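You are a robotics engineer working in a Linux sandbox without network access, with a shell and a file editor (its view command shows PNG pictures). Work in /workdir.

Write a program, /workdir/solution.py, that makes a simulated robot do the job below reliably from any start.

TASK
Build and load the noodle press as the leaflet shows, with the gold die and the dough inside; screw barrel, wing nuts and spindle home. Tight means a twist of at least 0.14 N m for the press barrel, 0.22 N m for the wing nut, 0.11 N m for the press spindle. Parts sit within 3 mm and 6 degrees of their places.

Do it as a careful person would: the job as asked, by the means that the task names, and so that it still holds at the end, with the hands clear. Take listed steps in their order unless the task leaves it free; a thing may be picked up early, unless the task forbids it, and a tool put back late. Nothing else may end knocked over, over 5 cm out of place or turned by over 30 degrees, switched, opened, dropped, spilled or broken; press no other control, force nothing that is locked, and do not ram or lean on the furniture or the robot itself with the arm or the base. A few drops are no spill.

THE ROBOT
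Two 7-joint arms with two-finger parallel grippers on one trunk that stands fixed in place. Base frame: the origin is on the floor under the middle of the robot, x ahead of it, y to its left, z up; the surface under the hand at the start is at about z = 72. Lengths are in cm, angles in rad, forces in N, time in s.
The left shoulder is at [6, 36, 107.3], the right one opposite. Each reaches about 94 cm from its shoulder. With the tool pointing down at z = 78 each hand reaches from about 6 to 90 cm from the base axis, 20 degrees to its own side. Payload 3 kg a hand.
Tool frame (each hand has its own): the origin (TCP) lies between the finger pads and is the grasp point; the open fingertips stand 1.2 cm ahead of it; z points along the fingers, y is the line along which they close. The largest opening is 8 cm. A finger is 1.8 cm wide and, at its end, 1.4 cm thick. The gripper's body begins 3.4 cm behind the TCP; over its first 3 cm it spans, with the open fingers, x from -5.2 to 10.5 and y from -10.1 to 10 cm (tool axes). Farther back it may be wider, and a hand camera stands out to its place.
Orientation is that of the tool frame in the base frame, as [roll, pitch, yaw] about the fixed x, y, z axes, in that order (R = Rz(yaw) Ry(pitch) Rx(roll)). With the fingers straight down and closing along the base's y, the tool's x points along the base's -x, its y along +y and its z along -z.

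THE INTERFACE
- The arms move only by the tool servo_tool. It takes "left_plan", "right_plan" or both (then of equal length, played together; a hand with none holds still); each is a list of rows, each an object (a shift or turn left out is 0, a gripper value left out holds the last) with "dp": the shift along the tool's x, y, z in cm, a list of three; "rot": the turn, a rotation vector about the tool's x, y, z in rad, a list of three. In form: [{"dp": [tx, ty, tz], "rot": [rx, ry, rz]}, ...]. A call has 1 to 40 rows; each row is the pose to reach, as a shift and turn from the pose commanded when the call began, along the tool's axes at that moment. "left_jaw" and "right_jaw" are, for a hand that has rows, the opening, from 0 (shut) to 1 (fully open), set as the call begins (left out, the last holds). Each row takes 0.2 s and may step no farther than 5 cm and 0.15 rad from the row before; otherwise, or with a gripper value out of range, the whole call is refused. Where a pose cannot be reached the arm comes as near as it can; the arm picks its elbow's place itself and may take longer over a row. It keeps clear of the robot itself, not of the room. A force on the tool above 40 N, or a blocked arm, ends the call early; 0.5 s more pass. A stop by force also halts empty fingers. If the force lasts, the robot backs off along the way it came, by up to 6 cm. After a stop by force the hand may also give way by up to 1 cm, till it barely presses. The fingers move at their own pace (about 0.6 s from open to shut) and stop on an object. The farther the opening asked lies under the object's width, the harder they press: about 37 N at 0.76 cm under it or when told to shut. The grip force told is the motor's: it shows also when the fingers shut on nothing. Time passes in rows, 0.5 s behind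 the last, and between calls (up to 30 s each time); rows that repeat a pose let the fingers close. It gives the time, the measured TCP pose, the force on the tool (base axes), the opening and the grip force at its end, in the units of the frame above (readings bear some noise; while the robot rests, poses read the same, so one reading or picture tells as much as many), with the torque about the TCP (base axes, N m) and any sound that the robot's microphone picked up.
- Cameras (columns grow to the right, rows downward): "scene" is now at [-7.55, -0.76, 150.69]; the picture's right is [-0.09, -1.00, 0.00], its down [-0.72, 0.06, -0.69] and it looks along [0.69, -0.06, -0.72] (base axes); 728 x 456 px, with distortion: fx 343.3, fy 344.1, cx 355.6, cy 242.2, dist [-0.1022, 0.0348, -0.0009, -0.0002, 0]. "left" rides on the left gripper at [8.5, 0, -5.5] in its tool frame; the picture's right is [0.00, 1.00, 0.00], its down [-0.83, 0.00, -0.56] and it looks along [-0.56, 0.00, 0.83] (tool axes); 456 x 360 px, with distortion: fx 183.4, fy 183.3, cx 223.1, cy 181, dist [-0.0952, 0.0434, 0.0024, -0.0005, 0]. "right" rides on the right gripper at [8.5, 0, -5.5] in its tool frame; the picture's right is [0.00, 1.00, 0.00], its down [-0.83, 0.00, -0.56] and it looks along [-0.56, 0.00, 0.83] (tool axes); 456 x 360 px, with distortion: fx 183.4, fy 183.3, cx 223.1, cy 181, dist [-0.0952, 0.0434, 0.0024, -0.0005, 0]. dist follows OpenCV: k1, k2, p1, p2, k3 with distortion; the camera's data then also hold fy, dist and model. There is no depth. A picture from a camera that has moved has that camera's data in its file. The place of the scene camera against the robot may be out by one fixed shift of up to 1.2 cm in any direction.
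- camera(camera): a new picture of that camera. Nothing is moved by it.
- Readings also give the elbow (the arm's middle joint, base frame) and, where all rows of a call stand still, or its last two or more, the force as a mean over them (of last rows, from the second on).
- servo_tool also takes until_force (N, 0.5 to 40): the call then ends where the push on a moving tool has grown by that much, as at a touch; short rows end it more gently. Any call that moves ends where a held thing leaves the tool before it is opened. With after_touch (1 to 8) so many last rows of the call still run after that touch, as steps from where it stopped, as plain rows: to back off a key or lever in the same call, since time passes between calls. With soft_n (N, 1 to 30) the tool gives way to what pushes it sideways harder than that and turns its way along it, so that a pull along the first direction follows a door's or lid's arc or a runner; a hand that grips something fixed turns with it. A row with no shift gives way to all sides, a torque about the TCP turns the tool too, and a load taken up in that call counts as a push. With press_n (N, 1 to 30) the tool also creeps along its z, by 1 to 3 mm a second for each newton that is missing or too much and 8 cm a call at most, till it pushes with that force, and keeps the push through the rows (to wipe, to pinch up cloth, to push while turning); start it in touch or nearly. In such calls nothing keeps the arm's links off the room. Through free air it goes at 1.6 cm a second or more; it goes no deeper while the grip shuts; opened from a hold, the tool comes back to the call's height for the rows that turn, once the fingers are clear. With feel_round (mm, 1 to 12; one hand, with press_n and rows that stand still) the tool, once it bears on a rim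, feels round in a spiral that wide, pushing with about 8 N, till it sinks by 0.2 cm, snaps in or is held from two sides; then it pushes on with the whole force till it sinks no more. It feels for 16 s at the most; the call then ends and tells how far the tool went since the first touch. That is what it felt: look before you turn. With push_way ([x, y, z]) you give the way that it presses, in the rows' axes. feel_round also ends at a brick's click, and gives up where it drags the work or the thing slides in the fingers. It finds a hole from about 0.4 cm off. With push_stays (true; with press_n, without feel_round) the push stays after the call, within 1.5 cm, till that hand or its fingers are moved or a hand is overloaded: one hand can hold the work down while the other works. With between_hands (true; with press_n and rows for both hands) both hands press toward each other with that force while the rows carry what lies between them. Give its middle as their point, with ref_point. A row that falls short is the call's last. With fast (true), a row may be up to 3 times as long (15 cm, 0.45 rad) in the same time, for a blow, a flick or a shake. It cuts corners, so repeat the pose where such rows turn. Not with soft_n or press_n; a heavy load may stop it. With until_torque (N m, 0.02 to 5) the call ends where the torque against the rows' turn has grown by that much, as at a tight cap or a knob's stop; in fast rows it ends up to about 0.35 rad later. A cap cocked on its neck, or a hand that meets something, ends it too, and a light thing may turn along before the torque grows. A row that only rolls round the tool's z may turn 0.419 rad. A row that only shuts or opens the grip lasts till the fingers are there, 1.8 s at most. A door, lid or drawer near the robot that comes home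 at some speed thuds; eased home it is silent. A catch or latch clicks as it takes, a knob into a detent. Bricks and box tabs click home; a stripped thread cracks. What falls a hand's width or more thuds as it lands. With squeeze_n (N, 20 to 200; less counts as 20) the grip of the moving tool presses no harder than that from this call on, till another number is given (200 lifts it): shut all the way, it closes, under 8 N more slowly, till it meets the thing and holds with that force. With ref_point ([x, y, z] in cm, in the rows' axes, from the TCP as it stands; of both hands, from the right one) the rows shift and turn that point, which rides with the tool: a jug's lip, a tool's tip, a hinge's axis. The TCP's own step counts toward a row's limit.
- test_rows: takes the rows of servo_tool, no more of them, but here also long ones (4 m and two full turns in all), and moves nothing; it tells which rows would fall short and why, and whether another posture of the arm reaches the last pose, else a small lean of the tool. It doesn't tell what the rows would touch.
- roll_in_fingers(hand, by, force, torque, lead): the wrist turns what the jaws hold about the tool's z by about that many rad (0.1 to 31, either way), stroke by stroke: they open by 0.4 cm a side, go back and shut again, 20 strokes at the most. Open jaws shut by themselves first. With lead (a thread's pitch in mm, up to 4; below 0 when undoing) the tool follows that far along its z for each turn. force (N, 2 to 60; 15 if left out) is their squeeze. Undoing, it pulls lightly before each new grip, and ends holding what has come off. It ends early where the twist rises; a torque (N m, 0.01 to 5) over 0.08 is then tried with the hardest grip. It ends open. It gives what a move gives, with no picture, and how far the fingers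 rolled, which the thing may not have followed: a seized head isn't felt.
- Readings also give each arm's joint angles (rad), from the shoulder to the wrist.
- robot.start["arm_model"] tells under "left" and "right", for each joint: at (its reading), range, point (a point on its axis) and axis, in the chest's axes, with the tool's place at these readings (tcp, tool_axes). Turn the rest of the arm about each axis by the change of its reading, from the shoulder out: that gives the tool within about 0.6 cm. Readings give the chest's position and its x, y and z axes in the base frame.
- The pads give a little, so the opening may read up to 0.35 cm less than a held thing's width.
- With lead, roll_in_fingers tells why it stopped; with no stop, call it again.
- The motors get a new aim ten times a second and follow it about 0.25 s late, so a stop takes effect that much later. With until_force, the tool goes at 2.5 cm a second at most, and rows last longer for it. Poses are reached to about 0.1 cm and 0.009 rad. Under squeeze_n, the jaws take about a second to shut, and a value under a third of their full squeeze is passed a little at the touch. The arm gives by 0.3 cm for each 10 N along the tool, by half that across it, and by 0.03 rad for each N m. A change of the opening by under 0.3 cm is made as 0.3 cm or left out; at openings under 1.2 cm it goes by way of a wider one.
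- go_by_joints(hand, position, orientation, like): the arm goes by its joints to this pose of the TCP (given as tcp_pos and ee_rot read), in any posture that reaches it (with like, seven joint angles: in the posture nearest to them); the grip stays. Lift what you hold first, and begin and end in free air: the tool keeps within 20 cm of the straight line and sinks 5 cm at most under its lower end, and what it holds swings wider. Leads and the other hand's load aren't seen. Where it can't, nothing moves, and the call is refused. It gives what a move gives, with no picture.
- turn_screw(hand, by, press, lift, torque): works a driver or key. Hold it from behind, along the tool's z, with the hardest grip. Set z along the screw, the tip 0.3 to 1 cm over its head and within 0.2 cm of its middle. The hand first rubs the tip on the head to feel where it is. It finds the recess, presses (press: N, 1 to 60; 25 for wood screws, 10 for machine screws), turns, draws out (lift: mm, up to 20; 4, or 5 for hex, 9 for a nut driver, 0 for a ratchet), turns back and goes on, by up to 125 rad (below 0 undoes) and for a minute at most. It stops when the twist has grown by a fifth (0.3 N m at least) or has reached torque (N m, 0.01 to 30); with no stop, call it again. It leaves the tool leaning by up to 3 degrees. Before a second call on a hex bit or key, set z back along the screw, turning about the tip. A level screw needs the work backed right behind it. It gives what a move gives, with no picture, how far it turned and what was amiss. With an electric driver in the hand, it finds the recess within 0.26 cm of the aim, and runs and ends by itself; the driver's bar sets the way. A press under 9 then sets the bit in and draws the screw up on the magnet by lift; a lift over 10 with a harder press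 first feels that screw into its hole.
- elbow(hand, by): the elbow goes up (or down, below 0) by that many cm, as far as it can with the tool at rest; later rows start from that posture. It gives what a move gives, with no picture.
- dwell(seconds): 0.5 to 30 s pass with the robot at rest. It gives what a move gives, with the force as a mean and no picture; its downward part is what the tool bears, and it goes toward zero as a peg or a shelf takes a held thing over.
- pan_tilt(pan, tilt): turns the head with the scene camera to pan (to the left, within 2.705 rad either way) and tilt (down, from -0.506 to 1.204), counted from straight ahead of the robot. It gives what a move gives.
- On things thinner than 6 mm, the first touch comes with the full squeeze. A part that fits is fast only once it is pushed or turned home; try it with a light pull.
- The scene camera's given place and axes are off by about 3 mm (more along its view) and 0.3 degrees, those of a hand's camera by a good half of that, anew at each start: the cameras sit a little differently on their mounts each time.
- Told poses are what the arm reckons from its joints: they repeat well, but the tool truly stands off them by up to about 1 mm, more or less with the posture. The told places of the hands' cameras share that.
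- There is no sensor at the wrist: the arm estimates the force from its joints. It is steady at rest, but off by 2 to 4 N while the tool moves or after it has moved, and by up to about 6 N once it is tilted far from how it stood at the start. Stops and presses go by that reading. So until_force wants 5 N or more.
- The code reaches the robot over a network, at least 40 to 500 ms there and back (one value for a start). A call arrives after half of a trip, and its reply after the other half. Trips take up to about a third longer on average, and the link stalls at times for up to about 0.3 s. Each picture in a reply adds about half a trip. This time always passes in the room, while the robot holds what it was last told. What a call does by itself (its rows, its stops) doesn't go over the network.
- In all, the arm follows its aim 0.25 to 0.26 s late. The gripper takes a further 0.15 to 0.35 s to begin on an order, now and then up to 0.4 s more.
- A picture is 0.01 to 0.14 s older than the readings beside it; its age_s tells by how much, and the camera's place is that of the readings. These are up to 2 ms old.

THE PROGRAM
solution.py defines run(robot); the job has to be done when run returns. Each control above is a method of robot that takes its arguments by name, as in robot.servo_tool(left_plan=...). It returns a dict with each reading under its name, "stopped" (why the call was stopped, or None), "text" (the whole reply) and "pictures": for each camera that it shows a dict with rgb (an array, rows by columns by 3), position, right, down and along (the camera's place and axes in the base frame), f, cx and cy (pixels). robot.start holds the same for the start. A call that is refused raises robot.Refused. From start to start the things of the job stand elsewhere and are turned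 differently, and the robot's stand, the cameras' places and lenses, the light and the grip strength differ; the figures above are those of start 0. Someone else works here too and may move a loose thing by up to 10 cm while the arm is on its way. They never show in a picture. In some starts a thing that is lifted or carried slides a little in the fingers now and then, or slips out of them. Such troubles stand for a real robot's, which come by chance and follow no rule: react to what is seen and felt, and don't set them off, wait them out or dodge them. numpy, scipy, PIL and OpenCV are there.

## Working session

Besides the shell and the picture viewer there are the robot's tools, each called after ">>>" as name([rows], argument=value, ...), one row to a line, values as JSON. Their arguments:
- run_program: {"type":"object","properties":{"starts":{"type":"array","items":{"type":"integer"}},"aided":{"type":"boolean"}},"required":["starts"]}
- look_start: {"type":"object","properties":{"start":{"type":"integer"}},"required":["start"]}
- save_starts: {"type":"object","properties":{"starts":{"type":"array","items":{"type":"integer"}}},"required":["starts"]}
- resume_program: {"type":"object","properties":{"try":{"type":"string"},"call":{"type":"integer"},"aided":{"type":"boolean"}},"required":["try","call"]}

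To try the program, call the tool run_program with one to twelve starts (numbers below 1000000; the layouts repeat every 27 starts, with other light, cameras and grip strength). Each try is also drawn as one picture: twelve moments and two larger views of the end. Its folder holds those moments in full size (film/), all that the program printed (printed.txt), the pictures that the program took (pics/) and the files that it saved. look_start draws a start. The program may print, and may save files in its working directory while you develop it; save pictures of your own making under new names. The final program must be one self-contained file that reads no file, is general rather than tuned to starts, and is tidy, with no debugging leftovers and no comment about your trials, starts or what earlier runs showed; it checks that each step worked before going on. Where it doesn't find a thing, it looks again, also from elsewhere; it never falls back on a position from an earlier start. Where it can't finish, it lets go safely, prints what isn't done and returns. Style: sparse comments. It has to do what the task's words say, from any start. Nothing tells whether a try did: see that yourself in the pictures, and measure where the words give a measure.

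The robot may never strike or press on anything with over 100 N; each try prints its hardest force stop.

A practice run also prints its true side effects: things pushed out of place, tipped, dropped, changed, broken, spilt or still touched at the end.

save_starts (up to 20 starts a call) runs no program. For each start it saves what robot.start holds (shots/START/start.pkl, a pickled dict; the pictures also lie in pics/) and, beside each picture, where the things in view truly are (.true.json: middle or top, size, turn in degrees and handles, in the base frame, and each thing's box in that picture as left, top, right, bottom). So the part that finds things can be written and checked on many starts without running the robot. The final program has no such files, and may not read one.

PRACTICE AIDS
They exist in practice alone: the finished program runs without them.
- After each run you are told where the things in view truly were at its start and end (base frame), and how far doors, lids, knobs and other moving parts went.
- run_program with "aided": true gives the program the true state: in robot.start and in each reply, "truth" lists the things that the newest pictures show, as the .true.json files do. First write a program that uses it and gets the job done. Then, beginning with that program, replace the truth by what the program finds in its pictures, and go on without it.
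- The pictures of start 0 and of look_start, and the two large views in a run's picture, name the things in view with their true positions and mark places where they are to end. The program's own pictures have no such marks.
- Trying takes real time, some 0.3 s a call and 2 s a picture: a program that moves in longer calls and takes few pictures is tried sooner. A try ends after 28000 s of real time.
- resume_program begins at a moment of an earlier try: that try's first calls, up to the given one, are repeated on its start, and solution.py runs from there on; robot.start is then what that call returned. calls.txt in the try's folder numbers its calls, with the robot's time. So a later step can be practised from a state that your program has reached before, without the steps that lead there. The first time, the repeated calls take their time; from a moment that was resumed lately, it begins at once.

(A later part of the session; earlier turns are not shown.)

>>> run_program(starts=[139,142,156,140,146,159,144,145,147,153,137,154], aided=true)

```text
start 139: the program ran to its end; ended at 1240 s after 598 calls; force stops 0; side effects: none; picture: runs/054_start139/film.png
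truly, at the start (base frame, cm): press bridge middle [82.0, 13.5, 74.6], turned -90.0 degrees; round-hole die middle [62.4, 0.1, 73.1], turned 101.0 degrees; noodle cup middle [70.8, -41.3, 74.2], turned -74.0 degrees; noodle dough roll middle [73.1, -31.5, 74.2], turned 106.0 degrees; piston middle [56.9, -26.1, 73.8], turned 178.0 degrees; press yoke middle [65.8, 5.4, 73.2], turned -87.0 degrees; press barrel middle [89.0, -11.6, 75.4], turned 101.0 degrees; wing nut middle [87.3, -4.2, 73.4], turned 174.0 degrees; wing nut middle [59.9, -16.1, 73.4], turned -155.0 degrees; press spindle middle [61.8, -8.7, 74.5], turned -58.0 degrees; ribbon die middle [64.0, 17.0, 73.1], turned -90.0 degrees
truly, at the end (base frame, cm): press bridge middle [74.9, -10.4, 80.0], turned 74.0 degrees; round-hole die middle [75.0, -10.4, 80.7], turned 115.0 degrees; noodle cup middle [75.0, -10.3, 75.4], turned 0.0 degrees; piston middle [74.9, -10.4, 85.9], turned -172.0 degrees; press yoke middle [75.0, -10.5, 88.8], turned -105.0 degrees; press barrel middle [74.9, -10.4, 83.1], turned 71.0 degrees; wing nut middle [73.1, -17.2, 90.4], turned 170.0 degrees; wing nut middle [76.8, -3.7, 90.4], turned 172.0 degrees; press spindle middle [75.0, -10.5, 90.6], turned 42.0 degrees; pasta roller crank middle [26.9, -84.9, 88.2], turned to -0.0 degrees (shut 0.0, open 360.0)
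truly, parts that move: pasta roller crank turns from 0 (shut) to 360 (open) degrees: -0 at the start, -0 to -0 on the way, -0 at the end
The press is built and loaded.
end at 1239 s

start 142: the program ran to its end; ended at 3450 s after 1973 calls; force stops 0; side effects: none; picture: runs/054_start142/film.png
truly, at the start (base frame, cm): press bridge middle [82.0, 13.5, 74.6], turned -90.0 degrees; round-hole die middle [62.7, -3.7, 73.1], turned 148.0 degrees; noodle cup middle [63.5, -40.7, 74.3], turned 12.0 degrees; noodle dough roll middle [58.5, -31.3, 74.2], turned -34.0 degrees; piston middle [56.6, -19.7, 73.8], turned -100.0 degrees; press yoke middle [65.3, 4.1, 73.2], turned 101.0 degrees; press barrel middle [84.8, -24.1, 75.5], turned 6.0 degrees; wing nut middle [89.7, -9.3, 72.8], turned -167.0 degrees; wing nut middle [56.5, 8.1, 72.8], turned 170.0 degrees; press spindle middle [75.6, -37.4, 74.5], turned 77.0 degrees; ribbon die middle [64.0, 17.0, 73.1], turned -90.0 degrees; press stand middle [77.5, -8.0, 81.7], turned -90.0 degrees; noodle press kit board middle [73.0, -8.0, 73.7], turned -90.0 degrees
truly, at the end (base frame, cm): press bridge middle [74.1, -8.4, 79.4], turned -105.0 degrees; noodle cup middle [74.2, -8.5, 75.4], turned 67.0 degrees; noodle dough roll middle [60.4, -15.4, 74.2], turned -24.0 degrees; piston middle [56.2, -19.7, 73.5], turned -101.0 degrees; press yoke middle [67.0, -31.5, 73.2], turned 135.0 degrees; press barrel middle [74.2, -8.4, 83.1], turned -53.0 degrees; wing nut middle [63.1, -50.6, 72.8], turned -31.0 degrees; wing nut middle [56.5, 8.1, 72.8], turned 170.0 degrees; press spindle middle [74.7, -48.3, 73.9], turned 3.0 degrees; pasta roller crank middle [26.9, -84.9, 88.2],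 turned to -0.0 degrees (shut 0.0, open 360.0)
truly, parts that move: pasta roller crank turns from 0 (shut) to 360 (open) degrees: -0 at the start, -0 to -0 on the way, -0 at the end
preparation: the cup slipped in the fingers
bridge: the bridge slipped in the fingers
bridge: there is no way to take the bridge
bridge: the bridge could not be taken the right way
bridge: there is no way to take the bridge
bridge: there is no way to take the bridge
bridge: there is no way to take the bridge
bridge: there is no way to take the bridge
bridge: there is no way to take the bridge
bridge: there is no way to take the bridge
bridge: there is no way to take the bridge
bridge: there is no way to take the bridge
barrel: the barrel is not tight
barrel: the barrel is not tight
barrel: the barrel is not tight
barrel: the barrel is not tight
barrel: the barrel is not tight
barrel: the barrel is not tight
barrel: the barrel is not tight
barrel: the barrel is not tight
barrel: the barrel is not tight
barrel: the barrel is not tight
barrel: the barrel is not tight
barrel: the barrel is not tight
barrel: the barrel is not tight
Not done: barrel, dough, piston, yoke, nut, nut, spindle
end at 3450 s

start 156: the program ran to its end; ended at 1077 s after 535 calls; force stops 0; side effects: none; picture: runs/054_start156/film.png
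truly, at the start (base frame, cm): press bridge middle [82.0, 18.5, 74.6], turned -90.0 degrees; round-hole die middle [66.5, 13.2, 73.1], turned 6.0 degrees; noodle cup middle [79.3, -18.4, 74.4], turned -55.0 degrees; noodle dough roll middle [67.2, -14.3, 74.2], turned 110.0 degrees; piston middle [89.3, -32.8, 73.8], turned -178.0 degrees; press yoke middle [73.0, 18.5, 74.4], turned -90.0 degrees; press barrel middle [65.5, -7.2, 75.5], turned -137.0 degrees; wing nut middle [64.3, 7.8, 73.4], turned -1.0 degrees; wing nut middle [62.6, -15.1, 73.4], turned 97.0 degrees; press spindle middle [87.2, -7.1, 74.5], turned -88.0 degrees; ribbon die middle [64.0, 22.0, 73.1], turned -90.0 degrees
truly, at the end (base frame, cm): press bridge middle [74.8, -5.4, 80.0], turned -104.0 degrees; noodle cup middle [74.9, -5.3, 75.4], turned -84.0 degrees; piston middle [74.8, -5.5, 85.9], turned -173.0 degrees; press yoke middle [74.9, -5.5, 88.8], turned -104.0 degrees; press barrel middle [74.8, -5.4, 83.1], turned -112.0 degrees; wing nut middle [76.5, 1.4, 90.4], turned 3.0 degrees; wing nut middle [73.2, -12.2, 90.4], turned 174.0 degrees; press spindle middle [74.9, -5.5, 90.6], turned 77.0 degrees; pasta roller crank middle [26.9, -79.9, 88.2], turned to -0.0 degrees (shut 0.0, open 360.0)
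truly, parts that move: pasta roller crank turns from 0 (shut) to 360 (open) degrees: -0 at the start, -0 to -0 on the way, -0 at the end
die: the die is not in its place
barrel: the barrel slipped in the fingers
yoke: the yoke slipped in the fingers
nut: the nut slipped in the fingers
The press is built and loaded.
end at 1076 s

start 140: the program ran to its end; ended at 1143 s after 523 calls; force stops 0; side effects: none; picture: runs/054_start140/film.png
truly, at the start (base frame, cm): press bridge middle [82.0, 13.5, 74.6], turned -90.0 degrees; round-hole die middle [87.3, 13.6, 73.1], turned 145.0 degrees; noodle cup middle [88.7, -12.7, 74.3], turned 14.0 degrees; noodle dough roll middle [60.7, -10.9, 74.2], turned 42.0 degrees; piston middle [69.0, -23.5, 74.1], turned 93.0 degrees; press yoke middle [63.2, 10.2, 73.7], turned -19.0 degrees; press barrel middle [59.7, -1.4, 75.5], turned -128.0 degrees; wing nut middle [66.6, -0.2, 73.4], turned 65.0 degrees; wing nut middle [76.1, 14.7, 73.4], turned 86.0 degrees; press spindle middle [84.8, -45.1, 73.9], turned -65.0 degrees; ribbon die middle [64.0, 17.0, 73.1], turned -90.0 degrees; noodle press kit board middle [73.0, -8.0, 73.7], turned -90.0 degrees; press stand middle [77.5, -8.0, 81.7], turned -90.0 degrees
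truly, at the end (base frame, cm): press bridge middle [76.2, -10.0, 80.0], turned -93.0 degrees; noodle cup middle [76.2, -9.9, 75.4], turned 53.0 degrees; piston middle [76.1, -10.0, 85.9], turned 119.0 degrees; press yoke middle [76.2, -10.1, 88.8], turned -92.0 degrees; press barrel middle [76.2, -10.0, 83.1], turned -46.0 degrees; wing nut middle [76.5, -3.0, 90.4], turned -177.0 degrees; wing nut middle [75.9, -17.0, 90.4], turned 168.0 degrees; press spindle middle [76.2, -10.1, 90.6], turned -6.0 degrees; pasta roller crank middle [26.9, -84.9, 88.2], turned to -0.0 degrees (shut 0.0, open 360.0)
truly, parts that move: pasta roller crank turns from 0 (shut) to 360 (open) degrees: -0 at the start, -0 to -0 on the way, -0 at the end
nut: the nut slipped in the fingers
The press is built and loaded.
end at 1142 s

start 146: the program ran to its end; ended at 1160 s after 518 calls; force stops 0; side effects: none; picture: runs/054_start146/film.png
truly, at the start (base frame, cm): press bridge middle [82.0, 18.5, 74.6], turned -90.0 degrees; round-hole die middle [86.9, 3.6, 73.1], turned 170.0 degrees; noodle cup middle [70.6, -30.3, 74.4], turned 71.0 degrees; noodle dough roll middle [58.3, -23.2, 74.2], turned -2.0 degrees; piston middle [75.5, -20.8, 74.1], turned 13.0 degrees; press yoke middle [73.0, 18.5, 74.4], turned -90.0 degrees; press barrel middle [89.1, -14.6, 75.3], turned -90.0 degrees; wing nut middle [69.3, 11.4, 73.4], turned -89.0 degrees; wing nut middle [81.9, -19.7, 73.4], turned -173.0 degrees; press spindle middle [69.3, -22.7, 74.5], turned 87.0 degrees; ribbon die middle [64.0, 22.0, 73.1], turned -90.0 degrees; press stand middle [77.5, -3.0, 81.7], turned -90.0 degrees; noodle press kit board middle [73.0, -3.0, 73.7], turned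 -90.0 degrees
truly, at the end (base frame, cm): press bridge middle [74.5, -6.1, 80.0], turned -91.0 degrees; noodle cup middle [74.6, -6.2, 75.4], turned 101.0 degrees; piston middle [74.6, -6.1, 85.9], turned 22.0 degrees; press yoke middle [74.5, -6.1, 88.8], turned -91.0 degrees; press barrel middle [74.5, -6.1, 83.1], turned -24.0 degrees; wing nut middle [74.6, 0.8, 90.4], turned -179.0 degrees; wing nut middle [74.5, -13.2, 90.4], turned 173.0 degrees; press spindle middle [74.5, -6.1, 90.6], turned 15.0 degrees; pasta roller crank middle [26.9, -79.9, 88.2], turned to -0.0 degrees (shut 0.0, open 360.0)
truly, parts that move: pasta roller crank turns from 0 (shut) to 360 (open) degrees: -0 at the start, -0 to -0 on the way, -0 at the end
nut: the fingers did not close on the nut as planned
The press is built and loaded.
end at 1160 s

start 159: the program ran to its end; ended at 1015 s after 516 calls; force stops 0; side effects: none; picture: runs/054_start159/film.png
truly, at the start (base frame, cm): press bridge middle [82.0, 13.5, 74.6], turned -90.0 degrees; round-hole die middle [70.4, 11.4, 73.1], turned 1.0 degrees; noodle cup middle [64.6, -39.4, 74.4], turned 80.0 degrees; noodle dough roll middle [60.7, -8.4, 74.2], turned -20.0 degrees; piston middle [71.2, -39.7, 74.1], turned 101.0 degrees; press yoke middle [63.0, 11.1, 73.2], turned 46.0 degrees; press barrel middle [72.8, -26.1, 75.5], turned -76.0 degrees; wing nut middle [86.1, -7.9, 73.4], turned 78.0 degrees; wing nut middle [62.5, -16.3, 73.4], turned -152.0 degrees; press spindle middle [82.1, -43.0, 73.5], turned 126.0 degrees; ribbon die middle [63.9, 17.1, 73.1], turned -90.0 degrees; press stand middle [77.5, -8.0, 81.7], turned -90.0 degrees; noodle press kit board middle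 [73.0, -8.0, 73.7], turned -90.0 degrees
truly, at the end (base frame, cm): press bridge middle [77.7, -10.9, 80.0], turned 103.0 degrees; noodle cup middle [77.8, -10.8, 75.4], turned 104.0 degrees; piston middle [77.7, -10.8, 85.9], turned 139.0 degrees; press yoke middle [77.8, -10.9, 88.8], turned 103.0 degrees; press barrel middle [77.7, -10.9, 83.1], turned -41.0 degrees; wing nut middle [76.2, -4.1, 90.4], turned 173.0 degrees; wing nut middle [79.3, -17.7, 90.4], turned 171.0 degrees; press spindle middle [77.8, -10.9, 90.6], turned 31.0 degrees; pasta roller crank middle [26.9, -84.9, 88.2], turned to -0.0 degrees (shut 0.0, open 360.0)
truly, parts that move: pasta roller crank turns from 0 (shut) to 360 (open) degrees: -0 at the start, -0 to -0 on the way, -0 at the end
preparation: the nut slipped in the fingers
The press is built and loaded.
end at 1015 s

start 144: the program ran to its end; ended at 949 s after 474 calls; force stops 0; side effects: none; picture: runs/054_start144/film.png
truly, at the start (base frame, cm): press bridge middle [83.0, 17.1, 74.6], turned 148.0 degrees; round-hole die middle [68.7, 12.0, 73.1], turned -113.0 degrees; noodle cup middle [60.3, -9.6, 74.4], turned -107.0 degrees; noodle dough roll middle [58.4, -31.0, 74.2], turned 105.0 degrees; piston middle [67.7, -13.9, 74.1], turned 123.0 degrees; press yoke middle [65.4, 16.1, 73.9], turned 89.0 degrees; press barrel middle [89.4, -34.1, 75.2], turned -178.0 degrees; wing nut middle [71.4, 18.5, 73.4], turned 82.0 degrees; wing nut middle [72.3, -31.1, 73.4], turned 49.0 degrees; press spindle middle [79.9, -38.2, 73.9], turned 16.0 degrees; ribbon die middle [64.0, 22.0, 73.1], turned -90.0 degrees; noodle press kit board middle [73.0, -3.0, 73.7], turned -90.0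 degrees; press stand middle [77.5, -3.0, 81.7], turned -90.0 degrees
truly, at the end (base frame, cm): press bridge middle [77.4, -3.0, 80.0], turned 89.0 degrees; noodle cup middle [77.4, -2.9, 75.4], turned -107.0 degrees; piston middle [77.4, -2.9, 85.9], turned 132.0 degrees; press yoke middle [77.4, -3.0, 88.8], turned 90.0 degrees; press barrel middle [77.4, -3.0, 83.1], turned -40.0 degrees; wing nut middle [77.4, 4.0, 90.4], turned -131.0 degrees; wing nut middle [77.3, -10.0, 90.4], turned 171.0 degrees; press spindle middle [77.4, -3.0, 90.6], turned 14.0 degrees; pasta roller crank middle [26.9, -79.9, 88.2], turned to -0.0 degrees (shut 0.0, open 360.0)
truly, parts that move: pasta roller crank turns from 0 (shut) to 360 (open) degrees: -0 at the start, -0 to -0 on the way, -0 at the end
nut: the nut slipped in the fingers
nut: the nut slipped in the fingers
The press is built and loaded.
end at 948 s

start 145: the program ran to its end; ended at 925 s after 448 calls; force stops 0; side effects: none; picture: runs/054_start145/film.png
truly, at the start (base frame, cm): press bridge middle [82.0, 18.5, 74.6], turned -90.0 degrees; round-hole die middle [67.9, -0.1, 73.1], turned -175.0 degrees; noodle cup middle [60.8, -28.8, 74.4], turned -52.0 degrees; noodle dough roll middle [60.6, -10.0, 74.2], turned 176.0 degrees; piston middle [68.8, -34.5, 74.1], turned 101.0 degrees; press yoke middle [69.1, 16.6, 74.3], turned -35.0 degrees; press barrel middle [89.9, -32.8, 75.2], turned 19.0 degrees; wing nut middle [64.4, 5.7, 73.4], turned 82.0 degrees; wing nut middle [59.1, -36.3, 72.7], turned -34.0 degrees; press spindle middle [76.5, -30.0, 74.5], turned 163.0 degrees; press stand middle [77.5, -3.0, 81.7], turned -90.0 degrees; noodle press kit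 board middle [73.0, -3.0, 73.7], turned -90.0 degrees; ribbon die middle [64.0, 22.0, 73.1], turned -90.0 degrees; noodle press leaflet middle [102.8, 1.4, 85.3], turned -100.0 degrees
truly, at the end (base frame, cm): press bridge middle [77.5, -3.0, 80.0], turned -91.0 degrees; noodle cup middle [77.6, -3.1, 75.4], turned -30.0 degrees; piston middle [77.6, -3.0, 85.9], turned 133.0 degrees; press yoke middle [77.6, -3.0, 88.8], turned -90.0 degrees; press barrel middle [77.5, -3.0, 83.1], turned 136.0 degrees; wing nut middle [77.6, 4.0, 90.4], turned 50.0 degrees; wing nut middle [77.5, -10.0, 90.4], turned 174.0 degrees; press spindle middle [77.6, -3.0, 90.6], turned 60.0 degrees; pasta roller crank middle [26.9, -79.9, 88.2], turned to -0.0 degrees (shut 0.0, open 360.0)
truly, parts that move: pasta roller crank turns from 0 (shut) to 360 (open) degrees: -0 at the start, -0 to -0 on the way, -0 at the end
The press is built and loaded.
end at 924 s

start 147: the program ran to its end; ended at 832 s after 415 calls; force stops 0; side effects: none; picture: runs/054_start147/film.png
truly, at the start (base frame, cm): press bridge middle [82.0, 8.5, 74.6], turned -90.0 degrees; round-hole die middle [62.7, -1.2, 73.1], turned 38.0 degrees; noodle cup middle [56.9, -13.8, 74.2], turned -114.0 degrees; noodle dough roll middle [60.2, -28.5, 74.2], turned -160.0 degrees; piston middle [79.4, -29.4, 74.1], turned -173.0 degrees; press yoke middle [68.9, 7.5, 73.2], turned 12.0 degrees; press barrel middle [74.9, -53.3, 74.9], turned 133.0 degrees; wing nut middle [68.4, -14.7, 73.4], turned 103.0 degrees; wing nut middle [58.8, -6.1, 73.4], turned 174.0 degrees; press spindle middle [84.9, -49.6, 73.9], turned -167.0 degrees; ribbon die middle [64.0, 12.0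, 73.1], turned -90.0 degrees; noodle press kit board middle [73.0, -13.0, 73.7], turned -90.0 degrees; press stand middle [77.5, -13.0, 81.7], turned -90.0 degrees
truly, at the end (base frame, cm): press bridge middle [77.4, -13.1, 80.0], turned -91.0 degrees; noodle cup middle [77.5, -13.0, 75.4], turned -106.0 degrees; piston middle [77.4, -13.1, 85.9], turned -172.0 degrees; press yoke middle [77.5, -13.1, 88.8], turned -92.0 degrees; press barrel middle [77.4, -13.1, 83.2], turned -89.0 degrees; wing nut middle [77.2, -20.1, 90.4], turned 161.0 degrees; wing nut middle [77.6, -6.1, 90.4], turned -10.0 degrees; press spindle middle [77.5, -13.1, 90.6], turned 36.0 degrees
The press is built and loaded.
end at 832 s

start 153: the program ran to its end; ended at 927 s after 497 calls; force stops 0; side effects: none; picture: runs/054_start153/film.png
truly, at the start (base frame, cm): press bridge middle [82.0, 18.5, 74.6], turned -90.0 degrees; round-hole die middle [64.0, 0.6, 73.1], turned -58.0 degrees; noodle cup middle [68.2, -30.2, 74.4], turned -10.0 degrees; noodle dough roll middle [65.5, -22.6, 74.2], turned -33.0 degrees; piston middle [86.7, -36.1, 73.8], turned -15.0 degrees; press yoke middle [73.0, 18.5, 74.4], turned -90.0 degrees; press barrel middle [86.1, -20.7, 75.5], turned -18.0 degrees; wing nut middle [68.1, 9.2, 73.4], turned -91.0 degrees; wing nut middle [56.1, -22.4, 72.7], turned -132.0 degrees; press spindle middle [76.5, -34.3, 74.5], turned -138.0 degrees; ribbon die middle [64.0, 22.0, 73.1], turned -90.0 degrees; press stand middle [77.5, -3.0, 81.7], turned -90.0 degrees; noodle press kit board middle [73.0, -3.0, 73.7], turned -90.0 degrees; noodle press leaflet middle [103.4, -3.9, 85.3], turned -83.0 degrees
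truly, at the end (base frame, cm): press bridge middle [77.4, -3.0, 80.0], turned -91.0 degrees; noodle cup middle [77.4, -3.1, 75.4], turned -4.0 degrees; piston middle [77.4, -3.0, 85.9], turned 25.0 degrees; press yoke middle [77.4, -3.0, 88.8], turned -91.0 degrees; press barrel middle [77.4, -3.0, 83.1], turned 123.0 degrees; wing nut middle [77.5, 4.0, 90.4], turned 47.0 degrees; wing nut middle [77.3, -10.0, 90.4], turned -4.0 degrees; press spindle middle [77.4, -3.0, 90.6], turned 58.0 degrees; pasta roller crank middle [26.9, -79.9, 88.2], turned to -0.0 degrees (shut 0.0, open 360.0)
truly, parts that move: pasta roller crank turns from 0 (shut) to 360 (open) degrees: -0 at the start, -0 to -0 on the way, -0 at the end
die: the die is not in its place
nut: the fingers did not close on the nut as planned
nut: the nut slipped in the fingers
The press is built and loaded.
end at 927 s

start 137: the program ran to its end; ended at 1081 s after 511 calls; force stops 0; side effects: none; picture: runs/054_start137/film.png
truly, at the start (base frame, cm): press bridge middle [64.5, 14.8, 74.4], turned -97.0 degrees; round-hole die middle [64.0, 14.0, 73.1], turned -90.0 degrees; noodle cup middle [85.4, -34.6, 74.4], turned 100.0 degrees; noodle dough roll middle [56.6, -29.9, 73.9], turned -96.0 degrees; piston middle [57.1, -16.5, 73.9], turned 149.0 degrees; press yoke middle [80.0, 17.7, 74.4], turned -92.0 degrees; press barrel middle [74.5, -31.8, 75.5], turned -108.0 degrees; wing nut middle [63.3, -1.1, 73.4], turned -176.0 degrees; wing nut middle [86.9, -9.3, 73.4], turned -165.0 degrees; press spindle middle [91.2, -16.2, 73.4], turned -34.0 degrees; ribbon die middle [64.0, 22.0, 73.1], turned -90.0 degrees; press stand middle [77.5, -3.0, 81.7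], turned -90.0 degrees; noodle press kit board middle [73.0, -3.0, 73.7], turned -90.0 degrees
truly, at the end (base frame, cm): press bridge middle [75.7, -3.4, 80.0], turned -86.0 degrees; noodle cup middle [75.7, -3.5, 75.4], turned 94.0 degrees; piston middle [75.6, -3.4, 85.9], turned 132.0 degrees; press yoke middle [75.6, -3.4, 88.8], turned -86.0 degrees; press barrel middle [75.7, -3.4, 83.1], turned -19.0 degrees; wing nut middle [75.1, 3.6, 90.4], turned -169.0 degrees; wing nut middle [76.2, -10.4, 90.4], turned 177.0 degrees; press spindle middle [75.6, -3.4, 90.6], turned -62.0 degrees; pasta roller crank middle [26.9, -79.9, 88.2], turned to -0.0 degrees (shut 0.0, open 360.0)
truly, parts that move: pasta roller crank turns from 0 (shut) to 360 (open) degrees: -0 at the start, -0 to -0 on the way, -0 at the end
The press is built and loaded.
end at 1080 s

start 154: the program ran to its end; ended at 1035 s after 503 calls; force stops 0; side effects: none; picture: runs/054_start154/film.png
truly, at the start (base frame, cm): press bridge middle [82.0, 18.5, 74.6], turned -90.0 degrees; round-hole die middle [67.3, -1.2, 73.1], turned -81.0 degrees; noodle cup middle [81.8, -23.5, 74.4], turned -14.0 degrees; noodle dough roll middle [70.1, -42.7, 73.6], turned -16.0 degrees; piston middle [65.3, -7.7, 74.1], turned 26.0 degrees; press yoke middle [73.0, 18.5, 74.4], turned -90.0 degrees; press barrel middle [80.4, -38.8, 74.9], turned 100.0 degrees; wing nut middle [89.8, 12.4, 72.8], turned -149.0 degrees; wing nut middle [86.7, -11.6, 73.4], turned 91.0 degrees; press spindle middle [62.9, -16.8, 74.5], turned -74.0 degrees; ribbon die middle [64.0, 22.0, 73.1], turned -90.0 degrees; noodle press kit board middle [73.0, -3.0, 73.7], turned -90.0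 degrees; press stand middle [77.5, -3.0, 81.7], turned -90.0 degrees
truly, at the end (base frame, cm): press bridge middle [75.6, -3.7, 80.0], turned -87.0 degrees; noodle cup middle [75.6, -3.6, 75.4], turned 15.0 degrees; piston middle [75.5, -3.7, 85.9], turned 45.0 degrees; press yoke middle [75.5, -3.6, 88.8], turned -86.0 degrees; press barrel middle [75.6, -3.7, 83.1], turned 126.0 degrees; wing nut middle [76.0, -10.7, 90.4], turned -173.0 degrees; wing nut middle [75.1, 3.3, 90.4], turned 18.0 degrees; press spindle middle [75.5, -3.6, 90.6], turned 57.0 degrees; pasta roller crank middle [26.9, -79.9, 88.2], turned to -0.0 degrees (shut 0.0, open 360.0)
truly, parts that move: pasta roller crank turns from 0 (shut) to 360 (open) degrees: -0 at the start, -0 to -0 on the way, -0 at the end
die: the die is not in its place
nut: the fingers did not close on the nut as planned
The press is built and loaded.
end at 1035 s
```

```bash
cd /workdir; grep -v 'stroke\|more screw\|survey\|again\|out of reach\|elbow\|stand stand\|sweep' runs/054_start142/log.txt | sed -n '/== bridge/,/barrel is not tight/p' | cut -c1-200 | head -130
```

```text
== bridge at call 183
 381 #186 v42 look bridge 0.98 [81.91 13.51 74.68] t0 y-89.9 ERR [-0.09  0.01  0.08] t0 y-90
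 384 #188 v43 both bridge 0.98 [81.94 13.5  74.67] t0 y-89.9 ERR [-0.06  0.    0.07] t0 y-90 0.97 0.98
 384 #188 v43 move bridge 0.00 [81.94 13.5  74.67] t0 y-89.9 left hold((0, -2.03, 0), 1.75, 'seat') False
 392 #191 v43 grip bridge 1.79 24.30 [-0.02 -0.03 -0.03]
   > stop: stopped in row 12 (left hand): the held thing left the tool; the commanded pose is now the measured one
   > ['heard: thud']
!! bridge: the bridge slipped in the fingers
 406 #201 v46 on press bridge 0.88 [84.55  5.82 74.67] t2 y-90.7 ERR [-0.05  0.02  0.57] t177 y-91
 406 #201 v46 lost bridge 0.95 [84.52  5.87 73.79] t178 y-91.5 ERR [-0.08  0.07 -0.31] t177 y-91 [np.float64(0.9549629921607173), np.float64(-0.0985939540755554), np.float64(-0.07488922510234934), np.
== bridge at call 201
 406 #201 v46 both bridge 0.00
 422 #205 v48 doubt bridge 0.90 [84.55  5.8  73.96] t177 y-90.7 ERR [-0.05  0.   -0.14] t177 y-91
 429 #208 v49 drag bridge 0.94 [84.57  5.75 74.03] t177 y-90.9 ERR [-0.03 -0.05 -0.07] t177 y-91
 434 #210 v49 hook bridge 0.62 [-0.2, -1.3, 2.2]
 435 #211 v49 hooked bridge 0.44 [83.51 12.67 75.74] [4.2, -1.7, 6.3]
 437 #212 v49 hooked bridge 0.26 [81.57 13.14 75.56] [4.5, -2.2, 5.5]
 438 #213 v49 hooked bridge 0.23 [79.57 13.32 75.53] [5.5, -6.4, 4.7]
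 440 #214 v49 hooked bridge 0.17 [77.62 13.53 75.47] [7.0, -12.6, 6.6]
 445 #219 v51 closely bridge 0.89 [78.67  6.33 74.02] t178 y-78.9 ERR [-0.03 -0.07 -0.08] t179 y-79
 445 #219 v51 both bridge 0.00
 451 #223 v53 doubt bridge 0.90 [78.62  6.41 73.95] t178 y-78.7 ERR [-0.08  0.01 -0.15] t179 y-79
 458 #225 v54 drag bridge 0.83 [78.9   6.33 74.45] t0 y-77.3 ERR [ 0.2  -0.07  0.35] t179 y-79
 464 #227 v54 hook bridge -0.58 [0.5, -0.2, 2.4]
 465 #228 v54 hooked bridge -1.18 [76.06 13.   75.7 ] [4.8, -4.0, 0.7]
 467 #229 v54 hooked bridge -1.26 [74.29 13.01 75.62] [9.1, -12.4, 4.7]
 469 #230 v54 hooked bridge -1.59 [72.32 14.35 75.29] [4.8, -1.2, 3.7]
 470 #231 v54 hooked bridge -1.94 [70.36 14.9  74.94] [6.0, -1.3, 3.0]
 478 #237 v56 closely bridge 0.77 [76.23  6.32 74.48] t0 y-62.5 ERR [ 0.03 -0.08  0.38] t179 y-63
 481 #239 v57 look bridge 0.94 [76.15  6.32 74.02] t178 y117.4 ERR [-0.05 -0.08 -0.08] t179 y-63
 484 #241 v58 both bridge 0.94 [76.16  6.34 74.06] t178 y117.5 ERR [-0.04 -0.06 -0.04] t179 y-63 1.09 1.07
 484 #241 v58 both bridge 0.00
 490 #245 v60 doubt bridge 0.91 [76.16  6.34 74.01] t179 y117.5 ERR [-0.04 -0.06 -0.09] t179 y-63
!! bridge: there is no way to take the bridge
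== bridge at call 246
 494 #246 v60 both bridge 0.00
 498 #250 v62 doubt bridge 0.91 [76.18  6.35 74.05] t178 y117.5 ERR [-0.02 -0.05 -0.05] t179 y-63
 506 #252 v63 drag bridge 0.40 [76.28  6.26 74.64] t0 y-61.6 ERR [ 0.08 -0.14  0.54] t179 y-63
 514 #256 v65 closely bridge 0.91 [76.12  6.33 74.04] t178 y117.5 ERR [-0.08 -0.07 -0.06] t179 y-63
 514 #256 v65 both bridge 0.00
 520 #260 v67 doubt bridge 0.78 [76.16  6.35 74.7 ] t0 y-62.7 ERR [-0.04 -0.05  0.6 ] t179 y-63
 524 #262 v68 look bridge 0.80 [76.12  6.31 74.78] t3 y-62.6 ERR [-0.08 -0.09  0.68] t179 y-63
 526 #264 v69 both bridge 0.93 [76.14  6.34 74.06] t178 y117.4 ERR [-0.06 -0.06 -0.04] t179 y-63 1.07 1.07
 534 #266 v70 drag bridge 0.39 [76.28  6.28 74.64] t0 y-61.6 ERR [ 0.08 -0.12  0.54] t179 y-63
 543 #271 v72 closely bridge 0.91 [76.14  6.34 74.01] t178 y117.6 ERR [-0.06 -0.06 -0.09] t179 y-63
 543 #271 v72 both bridge 0.00
 550 #276 v74 doubt bridge 0.78 [76.15  6.36 74.68] t0 y-62.8 ERR [-0.05 -0.04  0.58] t179 y-63
 554 #278 v75 look bridge 0.81 [76.11  6.35 74.78] t3 y-62.6 ERR [-0.09 -0.05  0.68] t179 y-63
 557 #280 v76 both bridge 0.93 [76.11  6.34 74.08] t177 y117.5 ERR [-0.09 -0.06 -0.02] t179 y-63 1.08 1.07
 566 #282 v77 drag bridge 0.40 [76.29  6.27 74.62] t0 y-61.6 ERR [ 0.09 -0.13  0.52] t179 y-63
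 574 #286 v79 closely bridge 0.92 [76.12  6.34 73.98] t178 y117.6 ERR [-0.08 -0.06 -0.12] t179 y-63
 574 #286 v79 both bridge 0.00
 580 #290 v81 doubt bridge 0.92 [76.16  6.35 74.03] t178 y117.6 ERR [-0.04 -0.05 -0.07] t179 y-63
 590 #293 v82 drag bridge 0.39 [76.28  6.27 74.62] t0 y-61.5 ERR [ 0.08 -0.13  0.52] t179 y-63
 599 #298 v84 closely bridge 0.92 [76.16  6.31 74.04] t178 y117.5 ERR [-0.04 -0.09 -0.06] t179 y-63
 599 #298 v84 both bridge 0.00
 606 #303 v86 doubt bridge 0.92 [76.18  6.39 74.04] t179 y117.5 ERR [-0.02 -0.01 -0.06] t179 y-63
 616 #306 v87 drag bridge 0.39 [76.27  6.29 74.61] t0 y-61.6 ERR [ 0.07 -0.11  0.51] t179 y-63
 625 #311 v89 closely bridge 0.92 [76.14  6.32 74.02] t178 y117.5 ERR [-0.06 -0.08 -0.08] t179 y-63
!! bridge: the bridge could not be taken the right way
 650 #330 v97 board board 0.98 [72.83 -8.15 72.6 ] t0 ERR [-0.17 -0.15 -1.1 ] t0
== bridge at call 330
 677 #333 v98 look bridge 0.95 [76.12  6.33 74.05] t178 y117.5 ERR [-0.08 -0.07 -0.05] t179 y-63
 681 #335 v99 both bridge 0.93 [76.14  6.34 74.06] t178 y117.5 ERR [-0.06 -0.06 -0.04] t179 y-63 1.08 1.06
 681 #335 v99 both bridge 0.00
 687 #339 v101 doubt bridge 0.92 [76.17  6.35 74.02] t178 y117.6 ERR [-0.03 -0.05 -0.08] t179 y-63
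 696 #342 v102 drag bridge 0.38 [76.29  6.29 74.63] t0 y-61.7 ERR [ 0.09 -0.11  0.53] t179 y-63
 705 #347 v104 closely bridge 0.91 [76.12  6.29 73.96] t178 y117.6 ERR [-0.08 -0.11 -0.14] t179 y-63
 705 #347 v104 both bridge 0.00
 713 #352 v106 doubt bridge 0.91 [76.18  6.36 74.03] t179 y117.5 ERR [-0.02 -0.04 -0.07] t179 y-63
 722 #355 v107 drag bridge 0.41 [76.27  6.28 74.66] t0 y-61.6 ERR [ 0.07 -0.12  0.56] t179 y-63
 731 #359 v109 closely bridge 0.92 [76.11  6.32 74.  ] t178 y117.6 ERR [-0.09 -0.08 -0.1 ] t179 y-63
 731 #359 v109 both bridge 0.00
 737 #363 v111 doubt bridge 0.92 [76.17  6.37 74.01] t179 y117.5 ERR [-0.03 -0.03 -0.09] t179 y-63
!! bridge: there is no way to take the bridge
== bridge at call 364
 740 #364 v111 both bridge 0.00
 745 #368 v113 doubt bridge 0.91 [76.17  6.36 74.02] t179 y117.5 ERR [-0.03 -0.04 -0.08] t179 y-63
!! bridge: there is no way to take the bridge
== bridge at call 369
 749 #369 v113 both bridge 0.00
 753 #373 v115 doubt bridge 0.91 [76.16  6.35 74.01] t178 y117.5 ERR [-0.04 -0.05 -0.09] t179 y-63
 762 #376 v116 drag bridge 0.39 [76.28  6.26 74.66] t0 y-61.6 ERR [ 0.08 -0.14  0.56] t179 y-63
 772 #381 v118 closely bridge 0.92 [76.13  6.32 73.99] t178 y117.6 ERR [-0.07 -0.08 -0.11] t179 y-63
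 772 #381 v118 both bridge 0.00
 777 #385 v120 doubt bridge 0.78 [76.16  6.35 74.71] t0 y-62.8 ERR [-0.04 -0.05  0.61] t179 y-63
 781 #387 v121 look bridge 0.93 [76.08  6.37 74.07] t178 y117.5 ERR [-0.12 -0.03 -0.03] t179 y-63
 784 #389 v122 both bridge 0.93 [76.1   6.36 74.08] t177 y117.5 ERR [-0.1  -0.04 -0.02] t179 y-63 1.08 1.06
!! bridge: there is no way to take the bridge
== bridge at call 390
 787 #390 v122 both bridge 0.00
 792 #394 v124 doubt bridge 0.92 [76.16  6.36 74.03] t178 y117.5 ERR [-0.04 -0.04 -0.07] t179 y-63
 801 #397 v125 drag bridge 0.39 [76.28  6.29 74.61] t0 y-61.6 ERR [ 0.08 -0.11  0.51] t179 y-63
 810 #402 v127 closely bridge 0.92 [76.14  6.31 74.01] t178 y117.5 ERR [-0.06 -0.09 -0.09] t179 y-63
 810 #402 v127 both bridge 0.00
 817 #407 v129 doubt bridge 0.92 [76.16  6.37 74.02] t179 y117.5 ERR [-0.04 -0.03 -0.08] t179 y-63
 827 #410 v130 drag bridge 0.38 [76.25  6.23 74.65] t0 y-61.7 ERR [ 0.05 -0.17  0.55] t179 y-63
 835 #414 v132 closely bridge 0.92 [76.17  6.28 73.98] t179 y117.5 ERR [-0.03 -0.12 -0.12] t179 y-63
 835 #414 v132 both bridge 0.00
 842 #418 v134 doubt bridge 0.92 [76.17  6.35 74.04] t179 y117.5 ERR [-0.03 -0.05 -0.06] t179 y-63
 851 #421 v135 drag bridge 0.40 [76.29  6.28 74.61] t0 y-61.6 ERR [ 0.09 -0.12  0.51] t179 y-63
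 861 #426 v137 closely bridge 0.91 [76.16  6.3  73.99] t178 y117.6 ERR [-0.04 -0.1  -0.11] t179 y-63
 861 #426 v137 both bridge 0.00
 866 #430 v139 doubt bridge 0.92 [76.16  6.37 73.99] t178 y117.6 ERR [-0.04 -0.03 -0.11] t179 y-63
!! bridge: there is no way to take the bridge
 891 #448 v147 board board 0.97 [72.84 -8.18 72.6 ] t0 ERR [-0.16 -0.18 -1.1 ] t0
== bridge at call 448
 918 #451 v148 look bridge 0.95 [76.16  6.37 73.94] t178 y117.5 ERR [-0.04 -0.03 -0.16] t179 y-63
 921 #453 v149 both bridge 0.94 [76.16  6.37 74.05] t178 y117.6 ERR [-0.04 -0.03 -0.05] t179 y-63 1.08 1.07
 921 #453 v149 both bridge 0.00
 927 #457 v151 doubt bridge 0.92 [76.16  6.36 74.02] t178 y117.6 ERR [-0.04 -0.04 -0.08] t179 y-63
 937 #460 v152 drag bridge 0.40 [76.28  6.29 74.59] t0 y-61.7 ERR [ 0.08 -0.11  0.49] t179 y-63
 945 #464 v154 closely bridge 0.91 [76.14  6.33 73.99] t178 y117.7 ERR [-0.06 -0.07 -0.11] t179 y-63
 945 #464 v154 both bridge 0.00
 951 #468 v156 doubt bridge 0.77 [76.14  6.37 74.62] t2 y-62.5 ERR [-0.06 -0.03  0.52] t179 y-63
 955 #470 v157 look bridge 0.94 [76.12  6.32 74.03] t178 y117.4 ERR [-0.08 -0.08 -0.07] t179 y-63
 957 #472 v158 both bridge 0.93 [76.12  6.34 74.08] t177 y117.5 ERR [-0.08 -0.06 -0.02] t179 y-63 1.08 1.06
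!! bridge: there is no way to take the bridge
== bridge at call 473
 961 #473 v158 both bridge 0.00
 966 #477 v160 doubt bridge 0.92 [76.15  6.35 74.02] t179 y117.5 ERR [-0.05 -0.05 -0.08] t179 y-63
 975 #480 v161 drag bridge 0.40 [76.27  6.27 74.65] t0 y-61.6 ERR [ 0.07 -0.13  0.55] t179 y-63
 984 #485 v163 closely bridge 0.91 [76.12  6.33 74.  ] t178 y117.6 ERR [-0.08 -0.07 -0.1 ] t179 y-63
 984 #485 v163 both bridge 0.00
 991 #490 v165 doubt bridge 0.92 [76.16  6.36 74.03] t179 y117.5 ERR [-0.04 -0.04 -0.07] t179 y-63
1002 #493 v166 drag bridge 0.40 [76.26  6.27 74.7 ] t0 y-61.6 ERR [ 0.06 -0.13  0.6 ] t179 y-63
1010 #497 v168 closely bridge 0.91 [76.15  6.31 74.03] t178 y117.5 ERR [-0.05 -0.09 -0.07] t179 y-63
1010 #497 v168 both bridge 0.00
1016 #501 v170 doubt bridge 0.92 [76.17  6.36 74.04] t179 y117.5 ERR [-0.03 -0.04 -0.06] t179 y-63
1026 #504 v171 drag bridge 0.40 [76.24  6.3  74.67] t0 y-61.7 ERR [ 0.04 -0.1   0.57] t179 y-63
```

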